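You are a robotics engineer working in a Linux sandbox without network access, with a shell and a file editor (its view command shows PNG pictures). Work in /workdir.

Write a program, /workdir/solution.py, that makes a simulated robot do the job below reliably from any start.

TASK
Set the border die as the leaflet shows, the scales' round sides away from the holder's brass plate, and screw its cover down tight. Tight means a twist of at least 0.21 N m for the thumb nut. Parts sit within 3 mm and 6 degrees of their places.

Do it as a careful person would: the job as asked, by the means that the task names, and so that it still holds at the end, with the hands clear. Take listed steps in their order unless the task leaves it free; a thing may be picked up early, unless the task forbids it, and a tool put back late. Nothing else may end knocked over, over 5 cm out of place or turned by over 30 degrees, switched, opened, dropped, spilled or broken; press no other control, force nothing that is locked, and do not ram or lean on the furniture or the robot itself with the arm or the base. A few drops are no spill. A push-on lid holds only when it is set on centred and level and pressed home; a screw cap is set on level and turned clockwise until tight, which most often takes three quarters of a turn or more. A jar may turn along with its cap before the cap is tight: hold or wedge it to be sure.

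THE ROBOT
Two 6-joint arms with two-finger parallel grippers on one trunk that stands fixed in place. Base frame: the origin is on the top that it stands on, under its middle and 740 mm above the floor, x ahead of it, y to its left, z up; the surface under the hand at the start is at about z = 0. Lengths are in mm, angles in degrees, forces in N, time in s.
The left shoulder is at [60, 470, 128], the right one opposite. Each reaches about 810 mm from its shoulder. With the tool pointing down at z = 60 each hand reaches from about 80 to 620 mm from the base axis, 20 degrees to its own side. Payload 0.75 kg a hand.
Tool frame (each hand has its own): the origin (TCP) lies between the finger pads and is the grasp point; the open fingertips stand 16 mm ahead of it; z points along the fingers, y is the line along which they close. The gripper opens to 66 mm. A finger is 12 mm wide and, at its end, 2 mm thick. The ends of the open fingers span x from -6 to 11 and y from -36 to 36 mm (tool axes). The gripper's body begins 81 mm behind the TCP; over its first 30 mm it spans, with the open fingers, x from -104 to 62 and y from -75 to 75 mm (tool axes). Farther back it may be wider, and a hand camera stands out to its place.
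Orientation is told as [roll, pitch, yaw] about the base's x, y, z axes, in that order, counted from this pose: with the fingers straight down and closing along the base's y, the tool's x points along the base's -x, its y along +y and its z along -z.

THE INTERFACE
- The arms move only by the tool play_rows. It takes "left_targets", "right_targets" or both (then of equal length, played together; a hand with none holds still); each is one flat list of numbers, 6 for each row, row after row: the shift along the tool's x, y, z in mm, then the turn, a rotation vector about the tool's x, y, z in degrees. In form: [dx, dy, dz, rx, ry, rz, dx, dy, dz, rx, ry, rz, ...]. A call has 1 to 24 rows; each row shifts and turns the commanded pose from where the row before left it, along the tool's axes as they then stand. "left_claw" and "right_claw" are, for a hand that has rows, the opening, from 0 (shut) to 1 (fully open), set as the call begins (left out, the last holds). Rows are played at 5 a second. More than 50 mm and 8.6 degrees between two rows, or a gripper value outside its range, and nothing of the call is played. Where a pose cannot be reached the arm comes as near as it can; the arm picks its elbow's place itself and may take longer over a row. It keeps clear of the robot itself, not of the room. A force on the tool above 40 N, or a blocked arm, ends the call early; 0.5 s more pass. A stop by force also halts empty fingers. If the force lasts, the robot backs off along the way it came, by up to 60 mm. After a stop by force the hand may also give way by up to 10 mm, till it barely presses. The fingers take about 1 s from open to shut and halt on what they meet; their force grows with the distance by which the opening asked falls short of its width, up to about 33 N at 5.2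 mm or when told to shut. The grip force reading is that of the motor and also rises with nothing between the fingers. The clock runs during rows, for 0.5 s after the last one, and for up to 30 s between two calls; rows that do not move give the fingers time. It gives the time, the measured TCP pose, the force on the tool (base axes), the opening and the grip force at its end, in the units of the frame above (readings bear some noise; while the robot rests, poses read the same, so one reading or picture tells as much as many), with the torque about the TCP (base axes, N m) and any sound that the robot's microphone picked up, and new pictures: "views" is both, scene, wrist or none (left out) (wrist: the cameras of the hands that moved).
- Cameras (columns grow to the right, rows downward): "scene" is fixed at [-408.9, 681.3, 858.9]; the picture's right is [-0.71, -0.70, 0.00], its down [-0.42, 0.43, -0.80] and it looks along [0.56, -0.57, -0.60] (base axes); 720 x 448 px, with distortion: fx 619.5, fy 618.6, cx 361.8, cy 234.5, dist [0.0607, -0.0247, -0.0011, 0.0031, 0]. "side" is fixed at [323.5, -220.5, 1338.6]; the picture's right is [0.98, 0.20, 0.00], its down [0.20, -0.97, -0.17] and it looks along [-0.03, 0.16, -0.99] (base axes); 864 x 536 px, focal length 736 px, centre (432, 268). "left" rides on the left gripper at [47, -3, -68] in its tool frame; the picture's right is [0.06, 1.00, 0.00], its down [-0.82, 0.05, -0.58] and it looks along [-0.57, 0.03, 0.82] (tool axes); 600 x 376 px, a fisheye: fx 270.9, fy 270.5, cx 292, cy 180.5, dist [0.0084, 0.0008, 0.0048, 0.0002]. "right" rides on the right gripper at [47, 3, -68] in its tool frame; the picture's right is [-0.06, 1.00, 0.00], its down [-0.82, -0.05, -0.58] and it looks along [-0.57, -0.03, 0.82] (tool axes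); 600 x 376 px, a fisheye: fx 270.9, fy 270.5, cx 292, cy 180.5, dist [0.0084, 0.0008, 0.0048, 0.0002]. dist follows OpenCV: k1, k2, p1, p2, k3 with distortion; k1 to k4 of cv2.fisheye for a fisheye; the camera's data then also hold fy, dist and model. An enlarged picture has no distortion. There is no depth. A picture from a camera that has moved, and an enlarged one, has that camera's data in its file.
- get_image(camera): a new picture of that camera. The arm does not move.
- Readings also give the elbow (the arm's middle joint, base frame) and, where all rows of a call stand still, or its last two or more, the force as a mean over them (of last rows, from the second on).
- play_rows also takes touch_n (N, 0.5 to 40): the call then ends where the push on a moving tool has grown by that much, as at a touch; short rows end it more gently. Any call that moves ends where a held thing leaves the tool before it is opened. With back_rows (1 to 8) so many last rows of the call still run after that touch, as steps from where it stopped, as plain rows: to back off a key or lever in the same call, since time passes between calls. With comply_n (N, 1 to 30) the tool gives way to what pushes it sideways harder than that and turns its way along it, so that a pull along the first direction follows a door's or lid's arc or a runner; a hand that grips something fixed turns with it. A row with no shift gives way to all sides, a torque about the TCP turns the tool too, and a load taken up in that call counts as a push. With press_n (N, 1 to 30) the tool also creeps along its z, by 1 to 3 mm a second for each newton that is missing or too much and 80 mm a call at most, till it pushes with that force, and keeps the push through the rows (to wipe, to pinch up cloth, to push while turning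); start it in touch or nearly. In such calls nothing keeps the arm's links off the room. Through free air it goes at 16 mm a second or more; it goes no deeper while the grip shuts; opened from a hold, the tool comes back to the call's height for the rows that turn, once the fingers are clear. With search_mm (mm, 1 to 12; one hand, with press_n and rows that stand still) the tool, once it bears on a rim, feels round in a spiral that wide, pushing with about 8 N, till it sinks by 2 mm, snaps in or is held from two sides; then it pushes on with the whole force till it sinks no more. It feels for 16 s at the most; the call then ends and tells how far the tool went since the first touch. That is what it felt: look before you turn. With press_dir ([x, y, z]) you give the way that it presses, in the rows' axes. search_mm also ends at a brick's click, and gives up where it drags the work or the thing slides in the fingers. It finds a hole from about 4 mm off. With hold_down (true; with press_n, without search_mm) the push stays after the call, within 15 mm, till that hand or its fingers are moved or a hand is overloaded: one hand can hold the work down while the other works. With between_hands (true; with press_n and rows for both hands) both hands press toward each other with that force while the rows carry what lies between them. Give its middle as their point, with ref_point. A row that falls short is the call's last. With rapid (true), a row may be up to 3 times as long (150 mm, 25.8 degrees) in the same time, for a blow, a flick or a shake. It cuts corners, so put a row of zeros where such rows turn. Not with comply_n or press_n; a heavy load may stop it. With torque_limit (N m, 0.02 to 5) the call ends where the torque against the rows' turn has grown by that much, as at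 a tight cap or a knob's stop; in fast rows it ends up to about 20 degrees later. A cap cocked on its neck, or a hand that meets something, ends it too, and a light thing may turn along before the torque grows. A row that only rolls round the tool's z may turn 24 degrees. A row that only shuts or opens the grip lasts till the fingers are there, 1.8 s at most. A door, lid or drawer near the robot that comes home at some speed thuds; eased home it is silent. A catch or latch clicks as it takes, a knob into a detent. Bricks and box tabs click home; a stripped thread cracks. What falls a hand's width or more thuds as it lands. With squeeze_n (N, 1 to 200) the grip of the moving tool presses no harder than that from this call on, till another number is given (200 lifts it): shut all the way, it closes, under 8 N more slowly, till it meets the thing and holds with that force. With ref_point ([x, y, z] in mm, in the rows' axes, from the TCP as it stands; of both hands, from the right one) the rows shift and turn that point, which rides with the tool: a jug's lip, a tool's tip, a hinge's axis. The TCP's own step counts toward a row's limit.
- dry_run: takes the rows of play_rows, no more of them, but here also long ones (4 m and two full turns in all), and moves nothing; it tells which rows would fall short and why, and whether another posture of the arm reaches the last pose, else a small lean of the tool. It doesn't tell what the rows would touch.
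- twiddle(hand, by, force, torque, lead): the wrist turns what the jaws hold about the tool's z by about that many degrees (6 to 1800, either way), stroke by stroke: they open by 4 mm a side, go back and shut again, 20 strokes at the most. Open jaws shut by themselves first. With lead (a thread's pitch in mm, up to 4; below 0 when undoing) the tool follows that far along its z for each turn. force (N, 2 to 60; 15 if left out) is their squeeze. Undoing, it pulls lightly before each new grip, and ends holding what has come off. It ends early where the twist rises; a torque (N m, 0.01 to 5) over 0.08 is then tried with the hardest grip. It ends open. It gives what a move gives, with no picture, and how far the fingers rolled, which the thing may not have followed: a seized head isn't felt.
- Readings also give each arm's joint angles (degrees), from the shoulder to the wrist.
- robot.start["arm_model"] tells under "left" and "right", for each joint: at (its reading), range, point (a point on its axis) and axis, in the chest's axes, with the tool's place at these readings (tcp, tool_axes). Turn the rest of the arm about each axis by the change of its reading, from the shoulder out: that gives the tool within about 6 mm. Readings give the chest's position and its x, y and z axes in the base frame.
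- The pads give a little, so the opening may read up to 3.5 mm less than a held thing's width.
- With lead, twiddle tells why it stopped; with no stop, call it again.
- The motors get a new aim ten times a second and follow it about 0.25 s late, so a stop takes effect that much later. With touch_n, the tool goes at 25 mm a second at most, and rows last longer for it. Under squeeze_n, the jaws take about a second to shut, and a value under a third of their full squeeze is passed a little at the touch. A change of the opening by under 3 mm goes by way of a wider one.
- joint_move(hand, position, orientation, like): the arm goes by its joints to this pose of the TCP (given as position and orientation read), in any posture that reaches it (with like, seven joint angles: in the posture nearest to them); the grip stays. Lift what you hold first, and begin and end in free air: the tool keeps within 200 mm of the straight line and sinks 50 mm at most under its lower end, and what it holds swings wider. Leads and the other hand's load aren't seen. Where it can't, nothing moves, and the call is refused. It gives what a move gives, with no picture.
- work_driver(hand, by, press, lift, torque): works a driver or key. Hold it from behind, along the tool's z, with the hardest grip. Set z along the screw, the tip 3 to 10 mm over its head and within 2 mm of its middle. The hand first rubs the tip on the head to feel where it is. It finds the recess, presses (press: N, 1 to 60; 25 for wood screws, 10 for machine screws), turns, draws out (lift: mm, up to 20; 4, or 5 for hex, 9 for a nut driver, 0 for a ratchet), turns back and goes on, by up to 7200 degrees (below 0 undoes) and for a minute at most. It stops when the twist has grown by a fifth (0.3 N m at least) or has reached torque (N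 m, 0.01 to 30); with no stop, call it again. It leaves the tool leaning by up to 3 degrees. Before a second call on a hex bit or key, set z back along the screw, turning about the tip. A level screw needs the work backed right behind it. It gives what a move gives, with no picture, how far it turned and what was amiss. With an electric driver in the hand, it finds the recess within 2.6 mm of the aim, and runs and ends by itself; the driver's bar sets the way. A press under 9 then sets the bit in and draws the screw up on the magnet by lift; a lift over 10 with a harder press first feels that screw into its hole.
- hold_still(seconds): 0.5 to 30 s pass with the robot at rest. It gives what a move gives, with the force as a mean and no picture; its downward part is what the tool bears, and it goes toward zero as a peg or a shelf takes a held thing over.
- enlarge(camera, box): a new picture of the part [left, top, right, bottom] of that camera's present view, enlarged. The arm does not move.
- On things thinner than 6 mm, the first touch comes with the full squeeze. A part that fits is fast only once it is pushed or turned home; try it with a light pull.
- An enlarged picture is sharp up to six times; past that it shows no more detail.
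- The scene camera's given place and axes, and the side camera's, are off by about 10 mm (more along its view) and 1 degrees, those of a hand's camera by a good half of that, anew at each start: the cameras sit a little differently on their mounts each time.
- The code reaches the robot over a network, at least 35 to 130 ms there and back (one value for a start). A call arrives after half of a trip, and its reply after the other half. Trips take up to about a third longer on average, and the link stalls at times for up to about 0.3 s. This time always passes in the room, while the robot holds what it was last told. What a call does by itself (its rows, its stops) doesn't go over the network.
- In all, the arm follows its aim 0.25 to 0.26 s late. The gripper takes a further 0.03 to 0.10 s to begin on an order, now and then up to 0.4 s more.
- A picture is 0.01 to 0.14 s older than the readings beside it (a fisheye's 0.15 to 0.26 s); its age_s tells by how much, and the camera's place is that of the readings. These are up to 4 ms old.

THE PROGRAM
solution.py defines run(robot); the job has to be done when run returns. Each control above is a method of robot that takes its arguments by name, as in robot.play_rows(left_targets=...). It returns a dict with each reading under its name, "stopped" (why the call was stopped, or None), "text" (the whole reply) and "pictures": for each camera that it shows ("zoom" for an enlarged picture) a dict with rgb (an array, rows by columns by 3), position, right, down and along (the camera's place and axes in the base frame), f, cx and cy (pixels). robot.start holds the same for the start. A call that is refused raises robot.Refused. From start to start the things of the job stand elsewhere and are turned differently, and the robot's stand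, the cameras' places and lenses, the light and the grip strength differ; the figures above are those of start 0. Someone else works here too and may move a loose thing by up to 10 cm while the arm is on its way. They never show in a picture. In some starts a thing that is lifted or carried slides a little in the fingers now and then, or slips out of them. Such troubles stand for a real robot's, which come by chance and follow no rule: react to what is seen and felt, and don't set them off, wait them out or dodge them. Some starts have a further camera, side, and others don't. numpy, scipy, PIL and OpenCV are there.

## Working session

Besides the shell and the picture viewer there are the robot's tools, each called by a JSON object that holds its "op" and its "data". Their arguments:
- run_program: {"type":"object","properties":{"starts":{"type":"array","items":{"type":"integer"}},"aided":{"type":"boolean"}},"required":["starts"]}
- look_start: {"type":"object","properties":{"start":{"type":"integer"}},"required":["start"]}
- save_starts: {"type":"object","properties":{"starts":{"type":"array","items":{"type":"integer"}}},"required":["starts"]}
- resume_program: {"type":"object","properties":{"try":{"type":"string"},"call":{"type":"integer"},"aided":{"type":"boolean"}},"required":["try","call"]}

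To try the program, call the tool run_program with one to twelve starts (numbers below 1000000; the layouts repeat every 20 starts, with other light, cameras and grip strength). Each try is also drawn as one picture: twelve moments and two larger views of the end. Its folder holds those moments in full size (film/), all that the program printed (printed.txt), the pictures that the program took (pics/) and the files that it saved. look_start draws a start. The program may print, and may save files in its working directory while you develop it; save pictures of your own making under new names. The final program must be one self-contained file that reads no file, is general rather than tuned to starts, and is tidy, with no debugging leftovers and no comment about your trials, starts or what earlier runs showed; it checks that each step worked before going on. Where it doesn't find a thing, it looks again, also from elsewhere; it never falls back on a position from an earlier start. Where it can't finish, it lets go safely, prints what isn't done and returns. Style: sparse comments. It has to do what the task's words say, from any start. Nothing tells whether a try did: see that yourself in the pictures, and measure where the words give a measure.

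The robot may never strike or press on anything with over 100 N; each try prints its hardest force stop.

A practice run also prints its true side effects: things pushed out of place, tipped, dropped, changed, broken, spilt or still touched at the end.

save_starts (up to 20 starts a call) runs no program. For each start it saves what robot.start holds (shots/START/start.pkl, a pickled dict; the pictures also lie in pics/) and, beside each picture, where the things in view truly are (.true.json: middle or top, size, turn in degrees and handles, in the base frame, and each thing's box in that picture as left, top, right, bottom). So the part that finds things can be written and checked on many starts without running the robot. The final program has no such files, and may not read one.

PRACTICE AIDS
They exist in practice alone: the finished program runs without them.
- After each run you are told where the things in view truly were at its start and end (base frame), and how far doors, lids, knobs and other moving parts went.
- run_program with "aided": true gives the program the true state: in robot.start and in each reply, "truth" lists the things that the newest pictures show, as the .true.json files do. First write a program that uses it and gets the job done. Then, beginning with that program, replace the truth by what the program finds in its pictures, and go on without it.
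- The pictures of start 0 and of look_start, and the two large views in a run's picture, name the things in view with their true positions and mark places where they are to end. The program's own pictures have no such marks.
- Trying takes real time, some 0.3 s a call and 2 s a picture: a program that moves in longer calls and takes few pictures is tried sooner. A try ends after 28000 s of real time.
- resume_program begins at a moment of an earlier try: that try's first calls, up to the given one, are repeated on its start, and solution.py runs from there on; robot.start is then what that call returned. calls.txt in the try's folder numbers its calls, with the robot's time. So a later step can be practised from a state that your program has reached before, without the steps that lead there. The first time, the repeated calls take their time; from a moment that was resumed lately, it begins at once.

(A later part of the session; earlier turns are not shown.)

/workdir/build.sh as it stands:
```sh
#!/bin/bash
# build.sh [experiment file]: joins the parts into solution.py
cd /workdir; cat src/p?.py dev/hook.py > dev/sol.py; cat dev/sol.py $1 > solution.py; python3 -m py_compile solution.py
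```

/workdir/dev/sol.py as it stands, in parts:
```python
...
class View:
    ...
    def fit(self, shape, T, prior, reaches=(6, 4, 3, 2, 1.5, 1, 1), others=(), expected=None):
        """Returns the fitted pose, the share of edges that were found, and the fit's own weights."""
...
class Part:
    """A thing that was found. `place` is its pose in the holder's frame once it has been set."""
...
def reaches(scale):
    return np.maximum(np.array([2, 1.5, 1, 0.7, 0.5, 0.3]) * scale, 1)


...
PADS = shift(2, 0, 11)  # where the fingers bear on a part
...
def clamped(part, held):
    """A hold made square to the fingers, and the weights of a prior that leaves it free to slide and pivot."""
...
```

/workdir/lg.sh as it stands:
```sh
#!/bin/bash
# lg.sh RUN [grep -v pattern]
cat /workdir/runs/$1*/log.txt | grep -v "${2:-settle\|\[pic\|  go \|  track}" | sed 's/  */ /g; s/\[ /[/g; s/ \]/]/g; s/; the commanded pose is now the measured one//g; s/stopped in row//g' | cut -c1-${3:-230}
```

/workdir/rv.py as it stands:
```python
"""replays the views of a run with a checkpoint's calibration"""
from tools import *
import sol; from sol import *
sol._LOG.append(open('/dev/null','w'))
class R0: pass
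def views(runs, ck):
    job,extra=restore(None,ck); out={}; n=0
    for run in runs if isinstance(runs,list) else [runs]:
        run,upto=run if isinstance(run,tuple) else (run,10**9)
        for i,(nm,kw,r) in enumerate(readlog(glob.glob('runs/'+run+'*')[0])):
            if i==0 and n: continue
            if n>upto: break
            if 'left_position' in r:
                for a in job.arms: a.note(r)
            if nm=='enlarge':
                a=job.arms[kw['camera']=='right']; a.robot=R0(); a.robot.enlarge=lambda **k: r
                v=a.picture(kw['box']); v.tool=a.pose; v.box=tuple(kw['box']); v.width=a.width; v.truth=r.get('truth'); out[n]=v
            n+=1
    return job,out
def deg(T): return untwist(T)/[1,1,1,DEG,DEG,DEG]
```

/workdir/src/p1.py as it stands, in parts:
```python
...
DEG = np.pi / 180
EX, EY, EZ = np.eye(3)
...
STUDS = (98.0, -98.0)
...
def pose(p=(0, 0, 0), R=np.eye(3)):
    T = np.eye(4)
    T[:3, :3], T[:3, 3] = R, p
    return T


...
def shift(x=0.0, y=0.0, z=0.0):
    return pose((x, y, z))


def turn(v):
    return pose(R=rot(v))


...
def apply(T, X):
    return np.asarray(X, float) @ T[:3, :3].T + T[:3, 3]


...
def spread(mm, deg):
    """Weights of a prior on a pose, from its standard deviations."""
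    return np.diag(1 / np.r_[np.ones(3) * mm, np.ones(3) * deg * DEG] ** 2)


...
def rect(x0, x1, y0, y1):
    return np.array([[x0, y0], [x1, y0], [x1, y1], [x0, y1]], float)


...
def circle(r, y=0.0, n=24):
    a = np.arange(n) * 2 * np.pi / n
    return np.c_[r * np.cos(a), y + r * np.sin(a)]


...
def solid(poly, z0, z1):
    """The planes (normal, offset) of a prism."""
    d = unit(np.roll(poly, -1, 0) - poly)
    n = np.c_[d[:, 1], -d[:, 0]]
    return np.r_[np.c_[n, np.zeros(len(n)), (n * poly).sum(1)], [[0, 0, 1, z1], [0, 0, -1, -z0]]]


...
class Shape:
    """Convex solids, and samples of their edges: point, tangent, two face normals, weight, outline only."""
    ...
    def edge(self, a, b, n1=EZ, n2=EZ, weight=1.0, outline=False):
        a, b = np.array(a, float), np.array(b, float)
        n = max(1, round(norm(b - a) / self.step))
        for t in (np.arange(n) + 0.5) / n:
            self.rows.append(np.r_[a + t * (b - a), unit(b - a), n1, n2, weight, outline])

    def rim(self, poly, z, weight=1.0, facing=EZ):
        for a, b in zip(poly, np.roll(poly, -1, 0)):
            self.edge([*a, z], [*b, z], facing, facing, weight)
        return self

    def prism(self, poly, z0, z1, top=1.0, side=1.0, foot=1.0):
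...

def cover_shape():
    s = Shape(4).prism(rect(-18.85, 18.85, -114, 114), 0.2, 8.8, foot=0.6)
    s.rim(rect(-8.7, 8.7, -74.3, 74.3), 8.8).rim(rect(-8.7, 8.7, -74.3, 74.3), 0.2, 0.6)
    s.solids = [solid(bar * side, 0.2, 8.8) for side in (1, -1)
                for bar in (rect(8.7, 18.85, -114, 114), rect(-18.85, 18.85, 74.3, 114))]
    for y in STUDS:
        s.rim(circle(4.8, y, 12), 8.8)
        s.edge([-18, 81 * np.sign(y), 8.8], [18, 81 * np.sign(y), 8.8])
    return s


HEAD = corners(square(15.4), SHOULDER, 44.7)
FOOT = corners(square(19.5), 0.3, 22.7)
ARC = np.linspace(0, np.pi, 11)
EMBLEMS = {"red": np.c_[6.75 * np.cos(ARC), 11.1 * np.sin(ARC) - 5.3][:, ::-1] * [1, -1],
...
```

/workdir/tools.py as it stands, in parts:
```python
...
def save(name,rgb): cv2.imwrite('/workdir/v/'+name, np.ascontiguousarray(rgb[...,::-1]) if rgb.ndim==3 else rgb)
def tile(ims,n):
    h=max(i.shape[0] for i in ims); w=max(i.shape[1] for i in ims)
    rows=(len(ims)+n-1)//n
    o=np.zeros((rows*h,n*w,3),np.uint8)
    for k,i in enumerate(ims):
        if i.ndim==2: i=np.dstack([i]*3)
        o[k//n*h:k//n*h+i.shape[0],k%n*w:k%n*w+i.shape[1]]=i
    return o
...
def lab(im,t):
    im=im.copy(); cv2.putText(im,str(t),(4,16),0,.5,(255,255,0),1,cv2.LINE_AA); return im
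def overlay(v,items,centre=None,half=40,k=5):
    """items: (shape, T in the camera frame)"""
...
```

View /workdir/v/s.png

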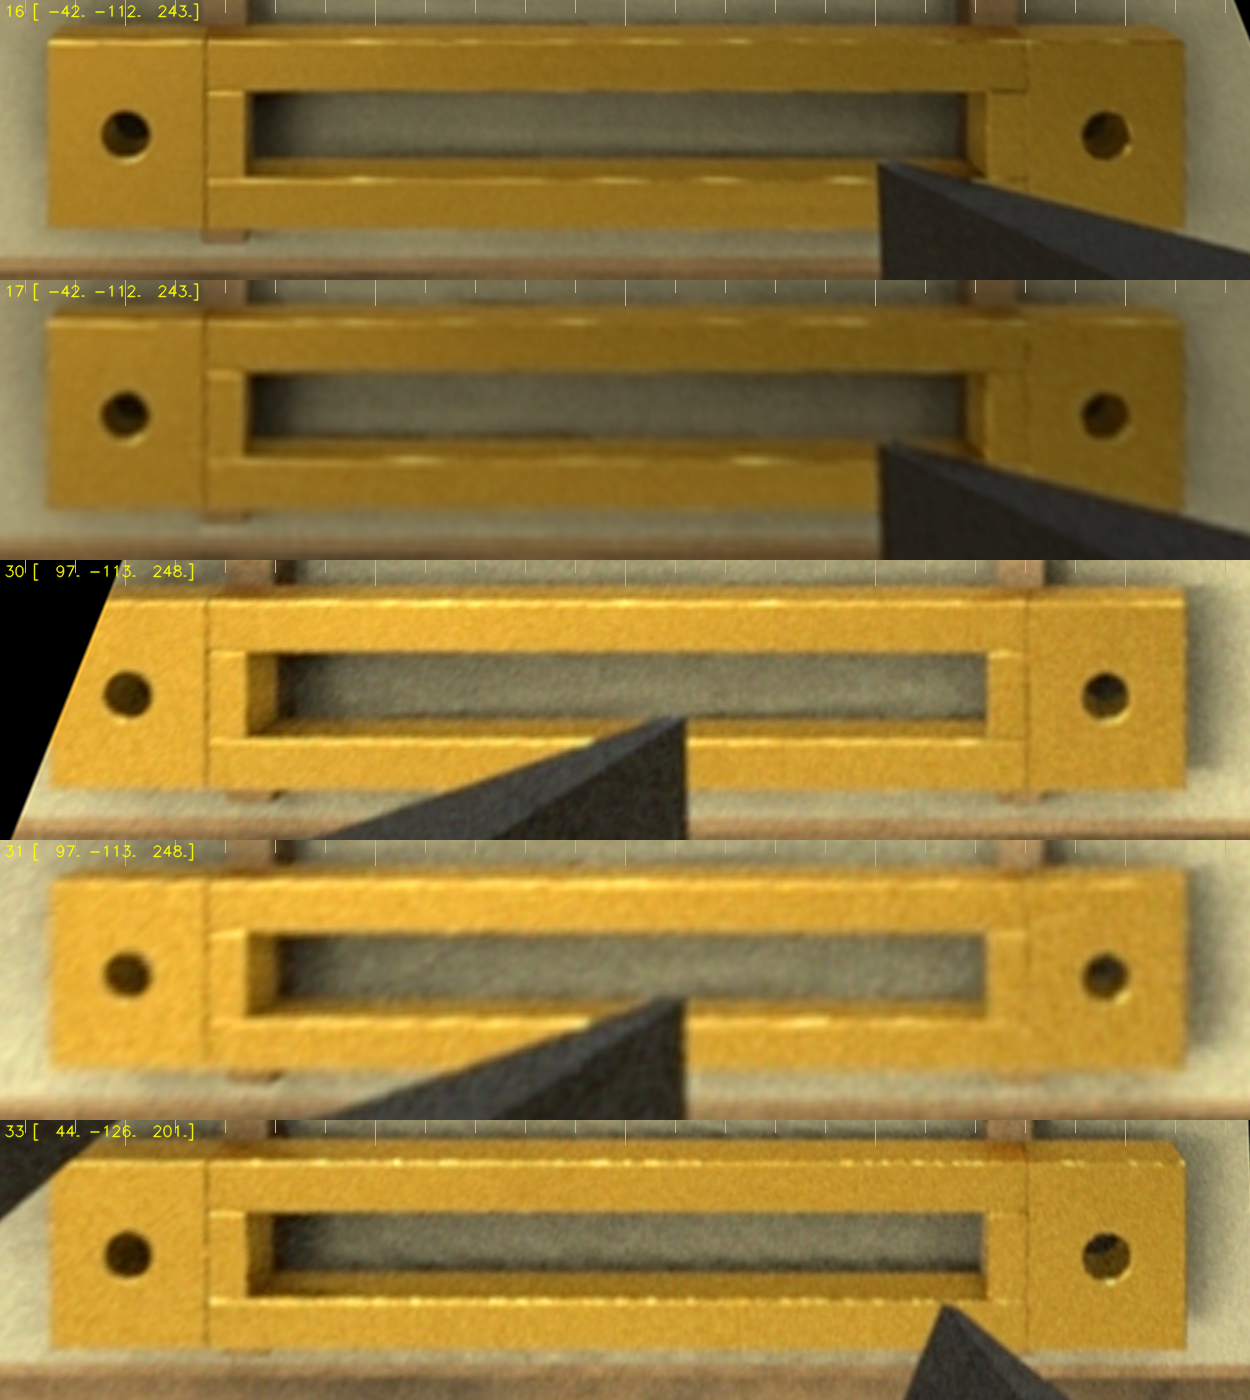

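```bash
cd /workdir && python3 - <<'E'
s=open('src/p1.py').read()
old=s[s.index('def cover_shape():'):s.index('HEAD = corners')]
s=s.replace(old,'''def cover_shape():
    s = Shape(4).prism(rect(-18.85, 18.85, -113.9, 113.9), 0.2, 8.8, foot=0.6)
    s.solids = [solid(bar * side, 0.2, 8.8) for side in (1, -1)
                for bar in (rect(8.8, 18.85, -114, 114), rect(-18.85, 18.85, 74.2, 114))]
    for side in (1, -1):
        s.rim(circle(4.8, STUDS[0] * side, 12), 8.8)
        s.edge([-18, 82.2 * side, 8.8], [18, 82.2 * side, 8.8])
        for z, weight in ((8.8, 1), (0.2, 0.6)):
            s.edge([8.8 * side, -74, z], [8.8 * side, 74, z], weight=weight)
            s.edge([-8, 74.2 * side, z], [8, 74.2 * side, z], weight=3)
    return s


''')
open('src/p1.py','w').write(s)
E
./build.sh; cat > t34.py <<'E'
from rv import *
ims=[]
def test(run,ck,ns,kind):
    job,V=views(run,ck); part=[p for p in job.scene.parts if p.kind==kind][0]; job.part=part; held0=job.held
    for n in ns:
        v=V[n]; arm=v.arm; held,prior=clamped(part,held0); fits=[]; scale=v.f/apply(inv(arm.mount)@held,part.shape.middle)[2]
        for dx in (-8,-4,0,4,8):
          for dz in (-3,0,3):
            for lean in (-3,0,3):
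              start=inv(arm.mount)@PADS@shift(dx,0,dz)@turn(lean*DEG*EY)@inv(PADS)@held
              T,q,_=v.fit(part.shape,start,prior/4,np.r_[reaches(scale),1]); h=arm.mount@T
              fits.append((q,np.r_[apply(h,part.shape.middle),h[:2,2]/DEG],T))
        fits.sort(key=lambda f:-f[0]); kept=[]
        for f in fits:
            if all(norm(f[1]-k[1])>1.2 for k in kept): kept.append(f)
        print(n,*[(round(float(k[0]),2),k[1].round(1).tolist(),sum(norm(f[1]-k[1])<1.2 for f in fits).item()) for k in kept[:3]])
        ims.append(lab(overlay(v,[(part.shape,fits[0][2])],k=1),n))
test('016_start24','016_start24/ck_cover_220.pkl',(220,222,233),'cover')
test('016_start7','016_start7/ck_cover_388.pkl',(388,391,410,450),'cover')
test('016_start7','016_start7/ck_cover_479.pkl',(479,481,492),'cover')
save('s.png',tile([ims[k] for k in (0,1,4,8)],2))
E
python3 t34.py
```

```text
220 (0.86, [2.4, 0.0, 8.1, 0.0, 0.1], 4) (0.82, [3.7, -0.0, 7.2, -0.1, 0.7], 3) (0.81, [-1.4, -0.1, 8.5, -1.3, 0.3], 4)
222 (0.8, [0.5, -0.1, 12.8, -2.5, 0.6], 1) (0.78, [6.8, 0.2, 10.4, -1.4, 0.3], 5) (0.76, [3.1, -0.0, 11.7, -2.2, 0.7], 4)
233 (0.67, [3.9, -0.0, 13.6, -0.0, 0.5], 2) (0.64, [12.5, 0.0, 13.9, -1.1, 0.1], 1) (0.63, [6.7, -0.0, 12.9, 0.7, 0.1], 5)
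388 (0.94, [5.9, -0.0, 7.7, -0.4, 0.6], 4) (0.85, [10.0, 0.1, 7.1, 1.0, 0.8], 2) (0.83, [3.0, 0.1, 8.6, -1.0, 0.5], 3)
391 (0.89, [5.8, -0.1, 7.6, -0.5, 0.3], 4) (0.8, [2.7, -0.0, 8.5, -1.2, -0.0], 5) (0.79, [9.6, -0.0, 6.4, 0.3, 1.0], 3)
410 (0.88, [5.8, -0.1, 7.7, -0.6, 0.3], 5) (0.8, [9.0, -0.1, 6.5, -0.1, 1.1], 5) (0.79, [2.8, -0.1, 8.7, -1.2, -0.3], 5)
450 (0.87, [5.8, -0.1, 7.9, -1.0, 0.1], 4) (0.86, [9.0, -0.1, 6.7, -0.5, 1.1], 5) (0.81, [8.3, -0.2, 7.3, -0.4, 0.3], 2)
479 (0.8, [2.3, 0.1, 13.2, 0.5, -0.2], 17) (0.74, [1.6, -0.0, 13.5, 0.5, -1.3], 13) (0.69, [-0.3, -0.1, 14.0, 0.1, -1.4], 2)
481 (0.86, [2.5, 0.1, 16.6, 0.2, -1.0], 13) (0.84, [1.0, -0.0, 17.0, -0.2, -1.5], 10) (0.77, [12.9, -0.0, 16.9, -0.3, -1.7], 1)
492 (0.65, [-1.0, 0.3, 17.4, -0.2, -0.2], 1) (0.64, [-1.5, 0.2, 17.0, -0.8, 0.8], 2) (0.64, [11.4, 0.2, 16.7, -0.7, 0.6], 4)
```

View /workdir/v/s.png

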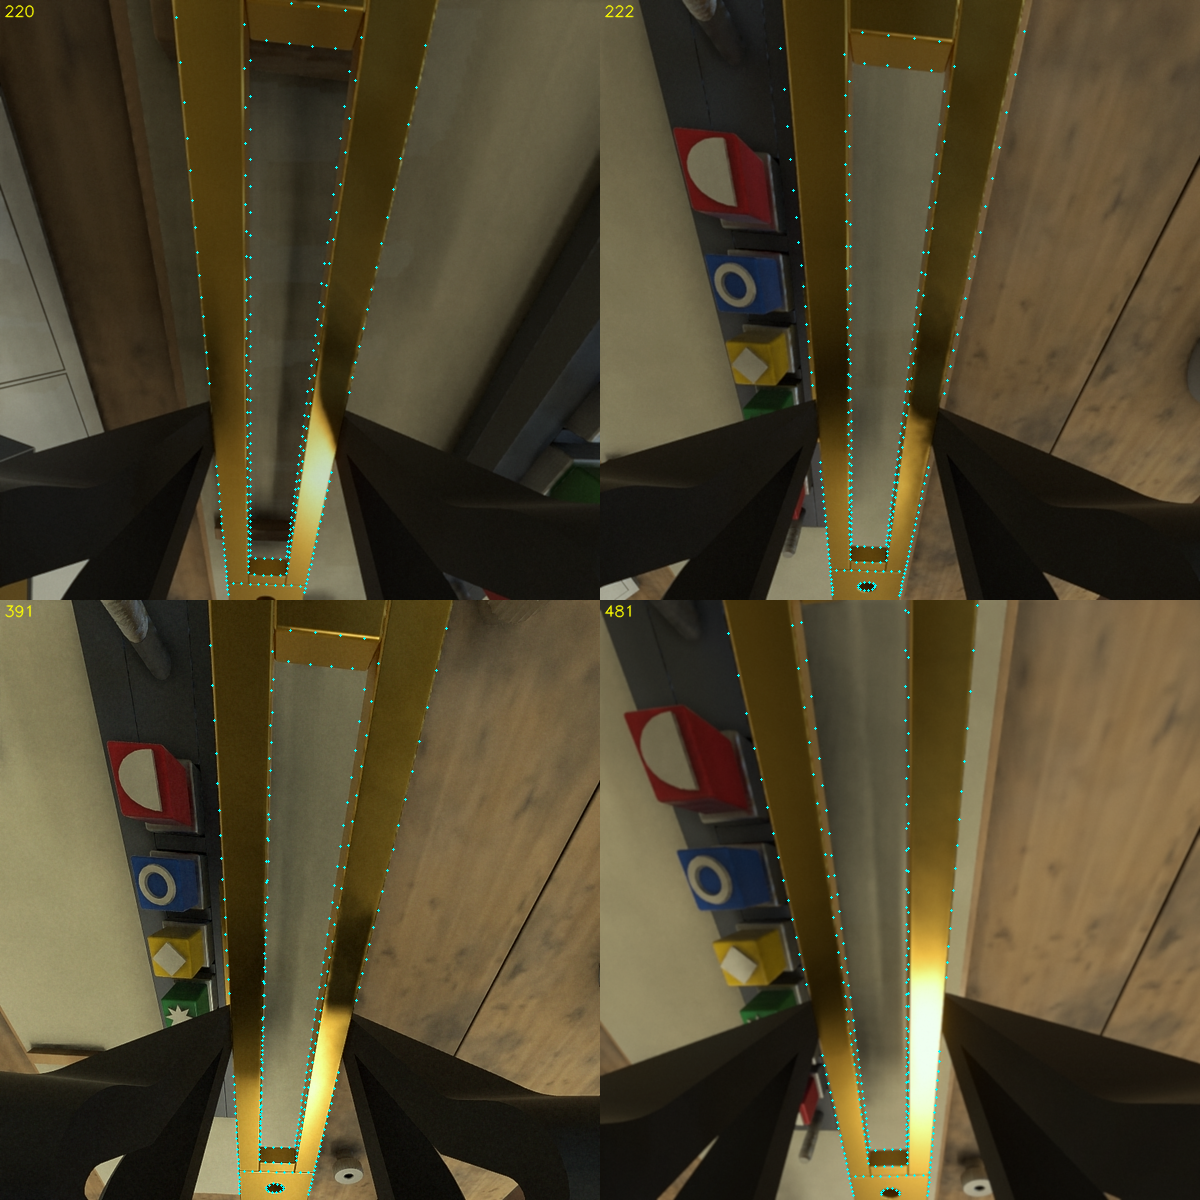

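```bash
cd /workdir && ./lg.sh 016_start7 | grep -A8 'plan cover' | grep -v depth | head -24; sed -i 's/\[8, 74.2 \* side, z\], weight=3)/[8, 74.2 * side, z], weight=6)/' src/p1.py && ./build.sh && cat > t34.py <<'E'
from rv import *
import time
ims=[]
def test(run,ck,ns,kind):
    job,V=views(run,ck); part=[p for p in job.scene.parts if p.kind==kind][0]; job.part=part; held0=job.held
    for n in ns:
        t0=time.time(); v=V[n]; arm=v.arm; held,prior=clamped(part,held0); fits=[]; scale=v.f/apply(inv(arm.mount)@held,part.shape.middle)[2]
        if v.width>45: held=inv(v.tool)@Part('cover',pose([402,30,20]),1).pose; held=held if held[0,1]*held0[0,1]>0 else held@turn(np.pi*EZ); prior=spread(3,2)
        for grid,re in (([(x,z,l) for x in (-6,-3,0,3,6) for z in (-1,2.5,6) for l in (-5,0,5)],[3,2,1.5,1,.7,.5,.3]),([(x,z,l) for x in (-3,0,3) for z in (-1.5,0,1.5) for l in (-1.5,0,1.5)],[1.5,1,.7,.5,.3,.3])):
          for dx,dz,lean in grid:
              start=inv(arm.mount)@PADS@shift(dx,0,dz)@turn(lean*DEG*EY)@inv(PADS)@held
              T,q,_=v.fit(part.shape,start,prior/4,np.maximum(np.array(re)*scale,1)); h=arm.mount@T
              fits.append((q,np.r_[apply(h,part.shape.middle),h[:2,2]/DEG],T))
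          fits.sort(key=lambda f:-f[0]); held=arm.mount@fits[0][2]
          if v.width<45: held=clamped(part,held)[0]
        kept=[]
        for f in fits:
            if all(norm(f[1]-k[1])>1.2 for k in kept): kept.append(f)
        print(n,round(time.time()-t0,1),*[(round(float(k[0]),2),k[1].round(1).tolist(),sum(norm(f[1]-k[1])<1.2 for f in fits).item()) for k in kept[:3]])
        ims.append(lab(overlay(v,[(part.shape,fits[0][2])],k=1),n))
test('016_start24','016_start24/ck_cover_220.pkl',(217,220,222,233),'cover')
test('016_start7','016_start7/ck_cover_388.pkl',(381,385,388,391,410,450),'cover')
test('016_start7','016_start7/ck_cover_479.pkl',(476,479,481,492),'cover')
save('s.png',tile([ims[k] for k in (2,3,4,13)],2))
E
python3 t34.py
```

```text
plan cover left 1.34 0 True [287.96 29.07 45.4] 0.0
 look cover 0.86 [-0.06 1.45 0.] 0.0 0.29
plan cover left 0.14 0 True [287.96 29.07 45.4] 0.0
 [377 stopped:  12 (left hand): the force on the tool changed by as much as was asked; the commanded pose now lies on the row's line, as far along as the tool got]
 held 0.81 1 [-1.57 0.02 -0.43 0.21 0.75 0.09]
 held 0.82 1 [-0.63 -0.38 0.14 -0.4 0.8 0.06]
 grip 37.6 33.3
 held 0.79 1 [0.21 -0. 0.47 -0.58 0.5 0.19]
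== checkpoint cover 388 cpu 212.73
 held 0.77 1 [-0.37 -0.02 -0.47 0.77 0.43 -0.16]
 holder [0.19 0.9 -0.06 -0.33 -0.06 -0.19]
--
plan cover right 2.7 0 True [287.69 28.67 44.19] 0.0
 look cover 0.92 [0.16 2.1 -2.36] 0.0 0.72
plan cover right 2.45 0 True [287.69 28.67 44.19] 0.0
 held 0.82 1 [0.18 -1.07 0.08 -3.73 -0.08 0.11]
 grip 37.6 32.9
 held 0.81 1 [-0.22 -0.66 0.15 -2.82 -0.15 0.04]
== checkpoint cover 479 cpu 229.47
 held 0.91 1 [0.72 -0.36 3.17 -1.65 0.53 0.12]
 holder [0.92 0.82 1.17 -0.19 -0.2 -0.11]
217 0.5 (0.9, [2.5, 1.6, 8.0, -0.0, 0.1], 14) (0.84, [4.2, 1.6, 7.8, 0.6, 0.8], 7) (0.83, [6.5, 1.6, 6.8, 0.9, 0.9], 6)
220 0.5 (0.87, [2.4, 0.0, 8.1, 0.0, -0.0], 12) (0.83, [-1.4, -0.1, 8.6, -1.4, 0.3], 12) (0.81, [15.1, -0.1, 7.6, -0.6, 0.7], 5)
222 0.5 (0.86, [1.9, -0.0, 14.4, -0.7, 0.3], 11) (0.79, [5.9, 0.1, 13.2, 0.4, 0.3], 6) (0.78, [3.8, 0.0, 11.5, -2.0, 0.6], 9)
233 0.5 (0.67, [3.3, 0.1, 14.3, 0.4, -0.4], 7) (0.66, [11.5, -0.0, 14.2, -1.4, 0.0], 3) (0.66, [1.6, 0.1, 14.8, -0.1, -0.5], 3)
381 0.5 (0.46, [11.1, -7.8, 14.7, 9.3, -1.7], 1) (0.46, [10.1, -7.7, 14.1, 8.2, -2.7], 6) (0.42, [2.8, -8.1, 3.2, -4.1, -2.8], 1)
385 0.5 (0.44, [11.1, -8.3, 11.7, 5.4, -0.7], 4) (0.4, [11.9, -8.5, 12.4, 6.2, 1.3], 1) (0.38, [10.8, -8.3, 13.8, 7.0, -0.0], 2)
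388 0.5 (0.95, [6.2, 0.1, 8.1, 0.0, 0.5], 13) (0.86, [10.0, 0.1, 7.0, 1.1, 0.7], 6) (0.84, [9.4, -0.0, 6.2, 0.2, 1.1], 5)
391 0.5 (0.91, [5.8, -0.1, 7.6, -0.5, 0.4], 14) (0.81, [9.6, -0.0, 6.4, 0.4, 0.9], 7) (0.79, [2.9, -0.0, 8.7, -1.1, -0.0], 13)
410 0.5 (0.91, [6.0, -0.1, 8.0, -0.3, 0.2], 15) (0.81, [9.1, -0.1, 6.4, 0.1, 1.3], 8) (0.79, [2.9, -0.1, 8.9, -1.0, -0.1], 12)
450 0.5 (0.89, [9.3, -0.1, 6.6, -0.4, 0.8], 7) (0.88, [6.2, -0.0, 8.3, -0.6, 0.0], 15) (0.79, [8.7, -0.1, 7.4, -0.0, 0.4], 5)
476 0.0 (0.0, [-35.6, -180.8, 1.8, 5.1, 0.1], 2) (0.0, [-36.2, -180.8, 4.6, 0.1, 0.1], 1) (0.0, [-36.6, -180.8, 7.4, -4.9, 0.1], 1)
479 0.5 (0.8, [1.6, 0.1, 13.2, 0.2, -0.1], 30) (0.8, [2.4, 0.1, 13.3, 0.7, -0.9], 30) (0.76, [0.5, 0.0, 13.7, 0.1, -1.0], 8)
481 0.5 (0.88, [2.1, 0.1, 16.7, 0.1, -0.9], 31) (0.83, [0.2, -0.1, 17.2, -0.4, -1.4], 10) (0.8, [1.1, -0.0, 16.4, -0.6, -0.3], 16)
492 0.5 (0.67, [11.3, 0.3, 17.4, -0.3, -0.1], 23) (0.66, [10.3, 0.2, 17.1, -1.1, 0.5], 15) (0.65, [-1.6, 0.3, 17.6, -0.3, 0.0], 4)
```

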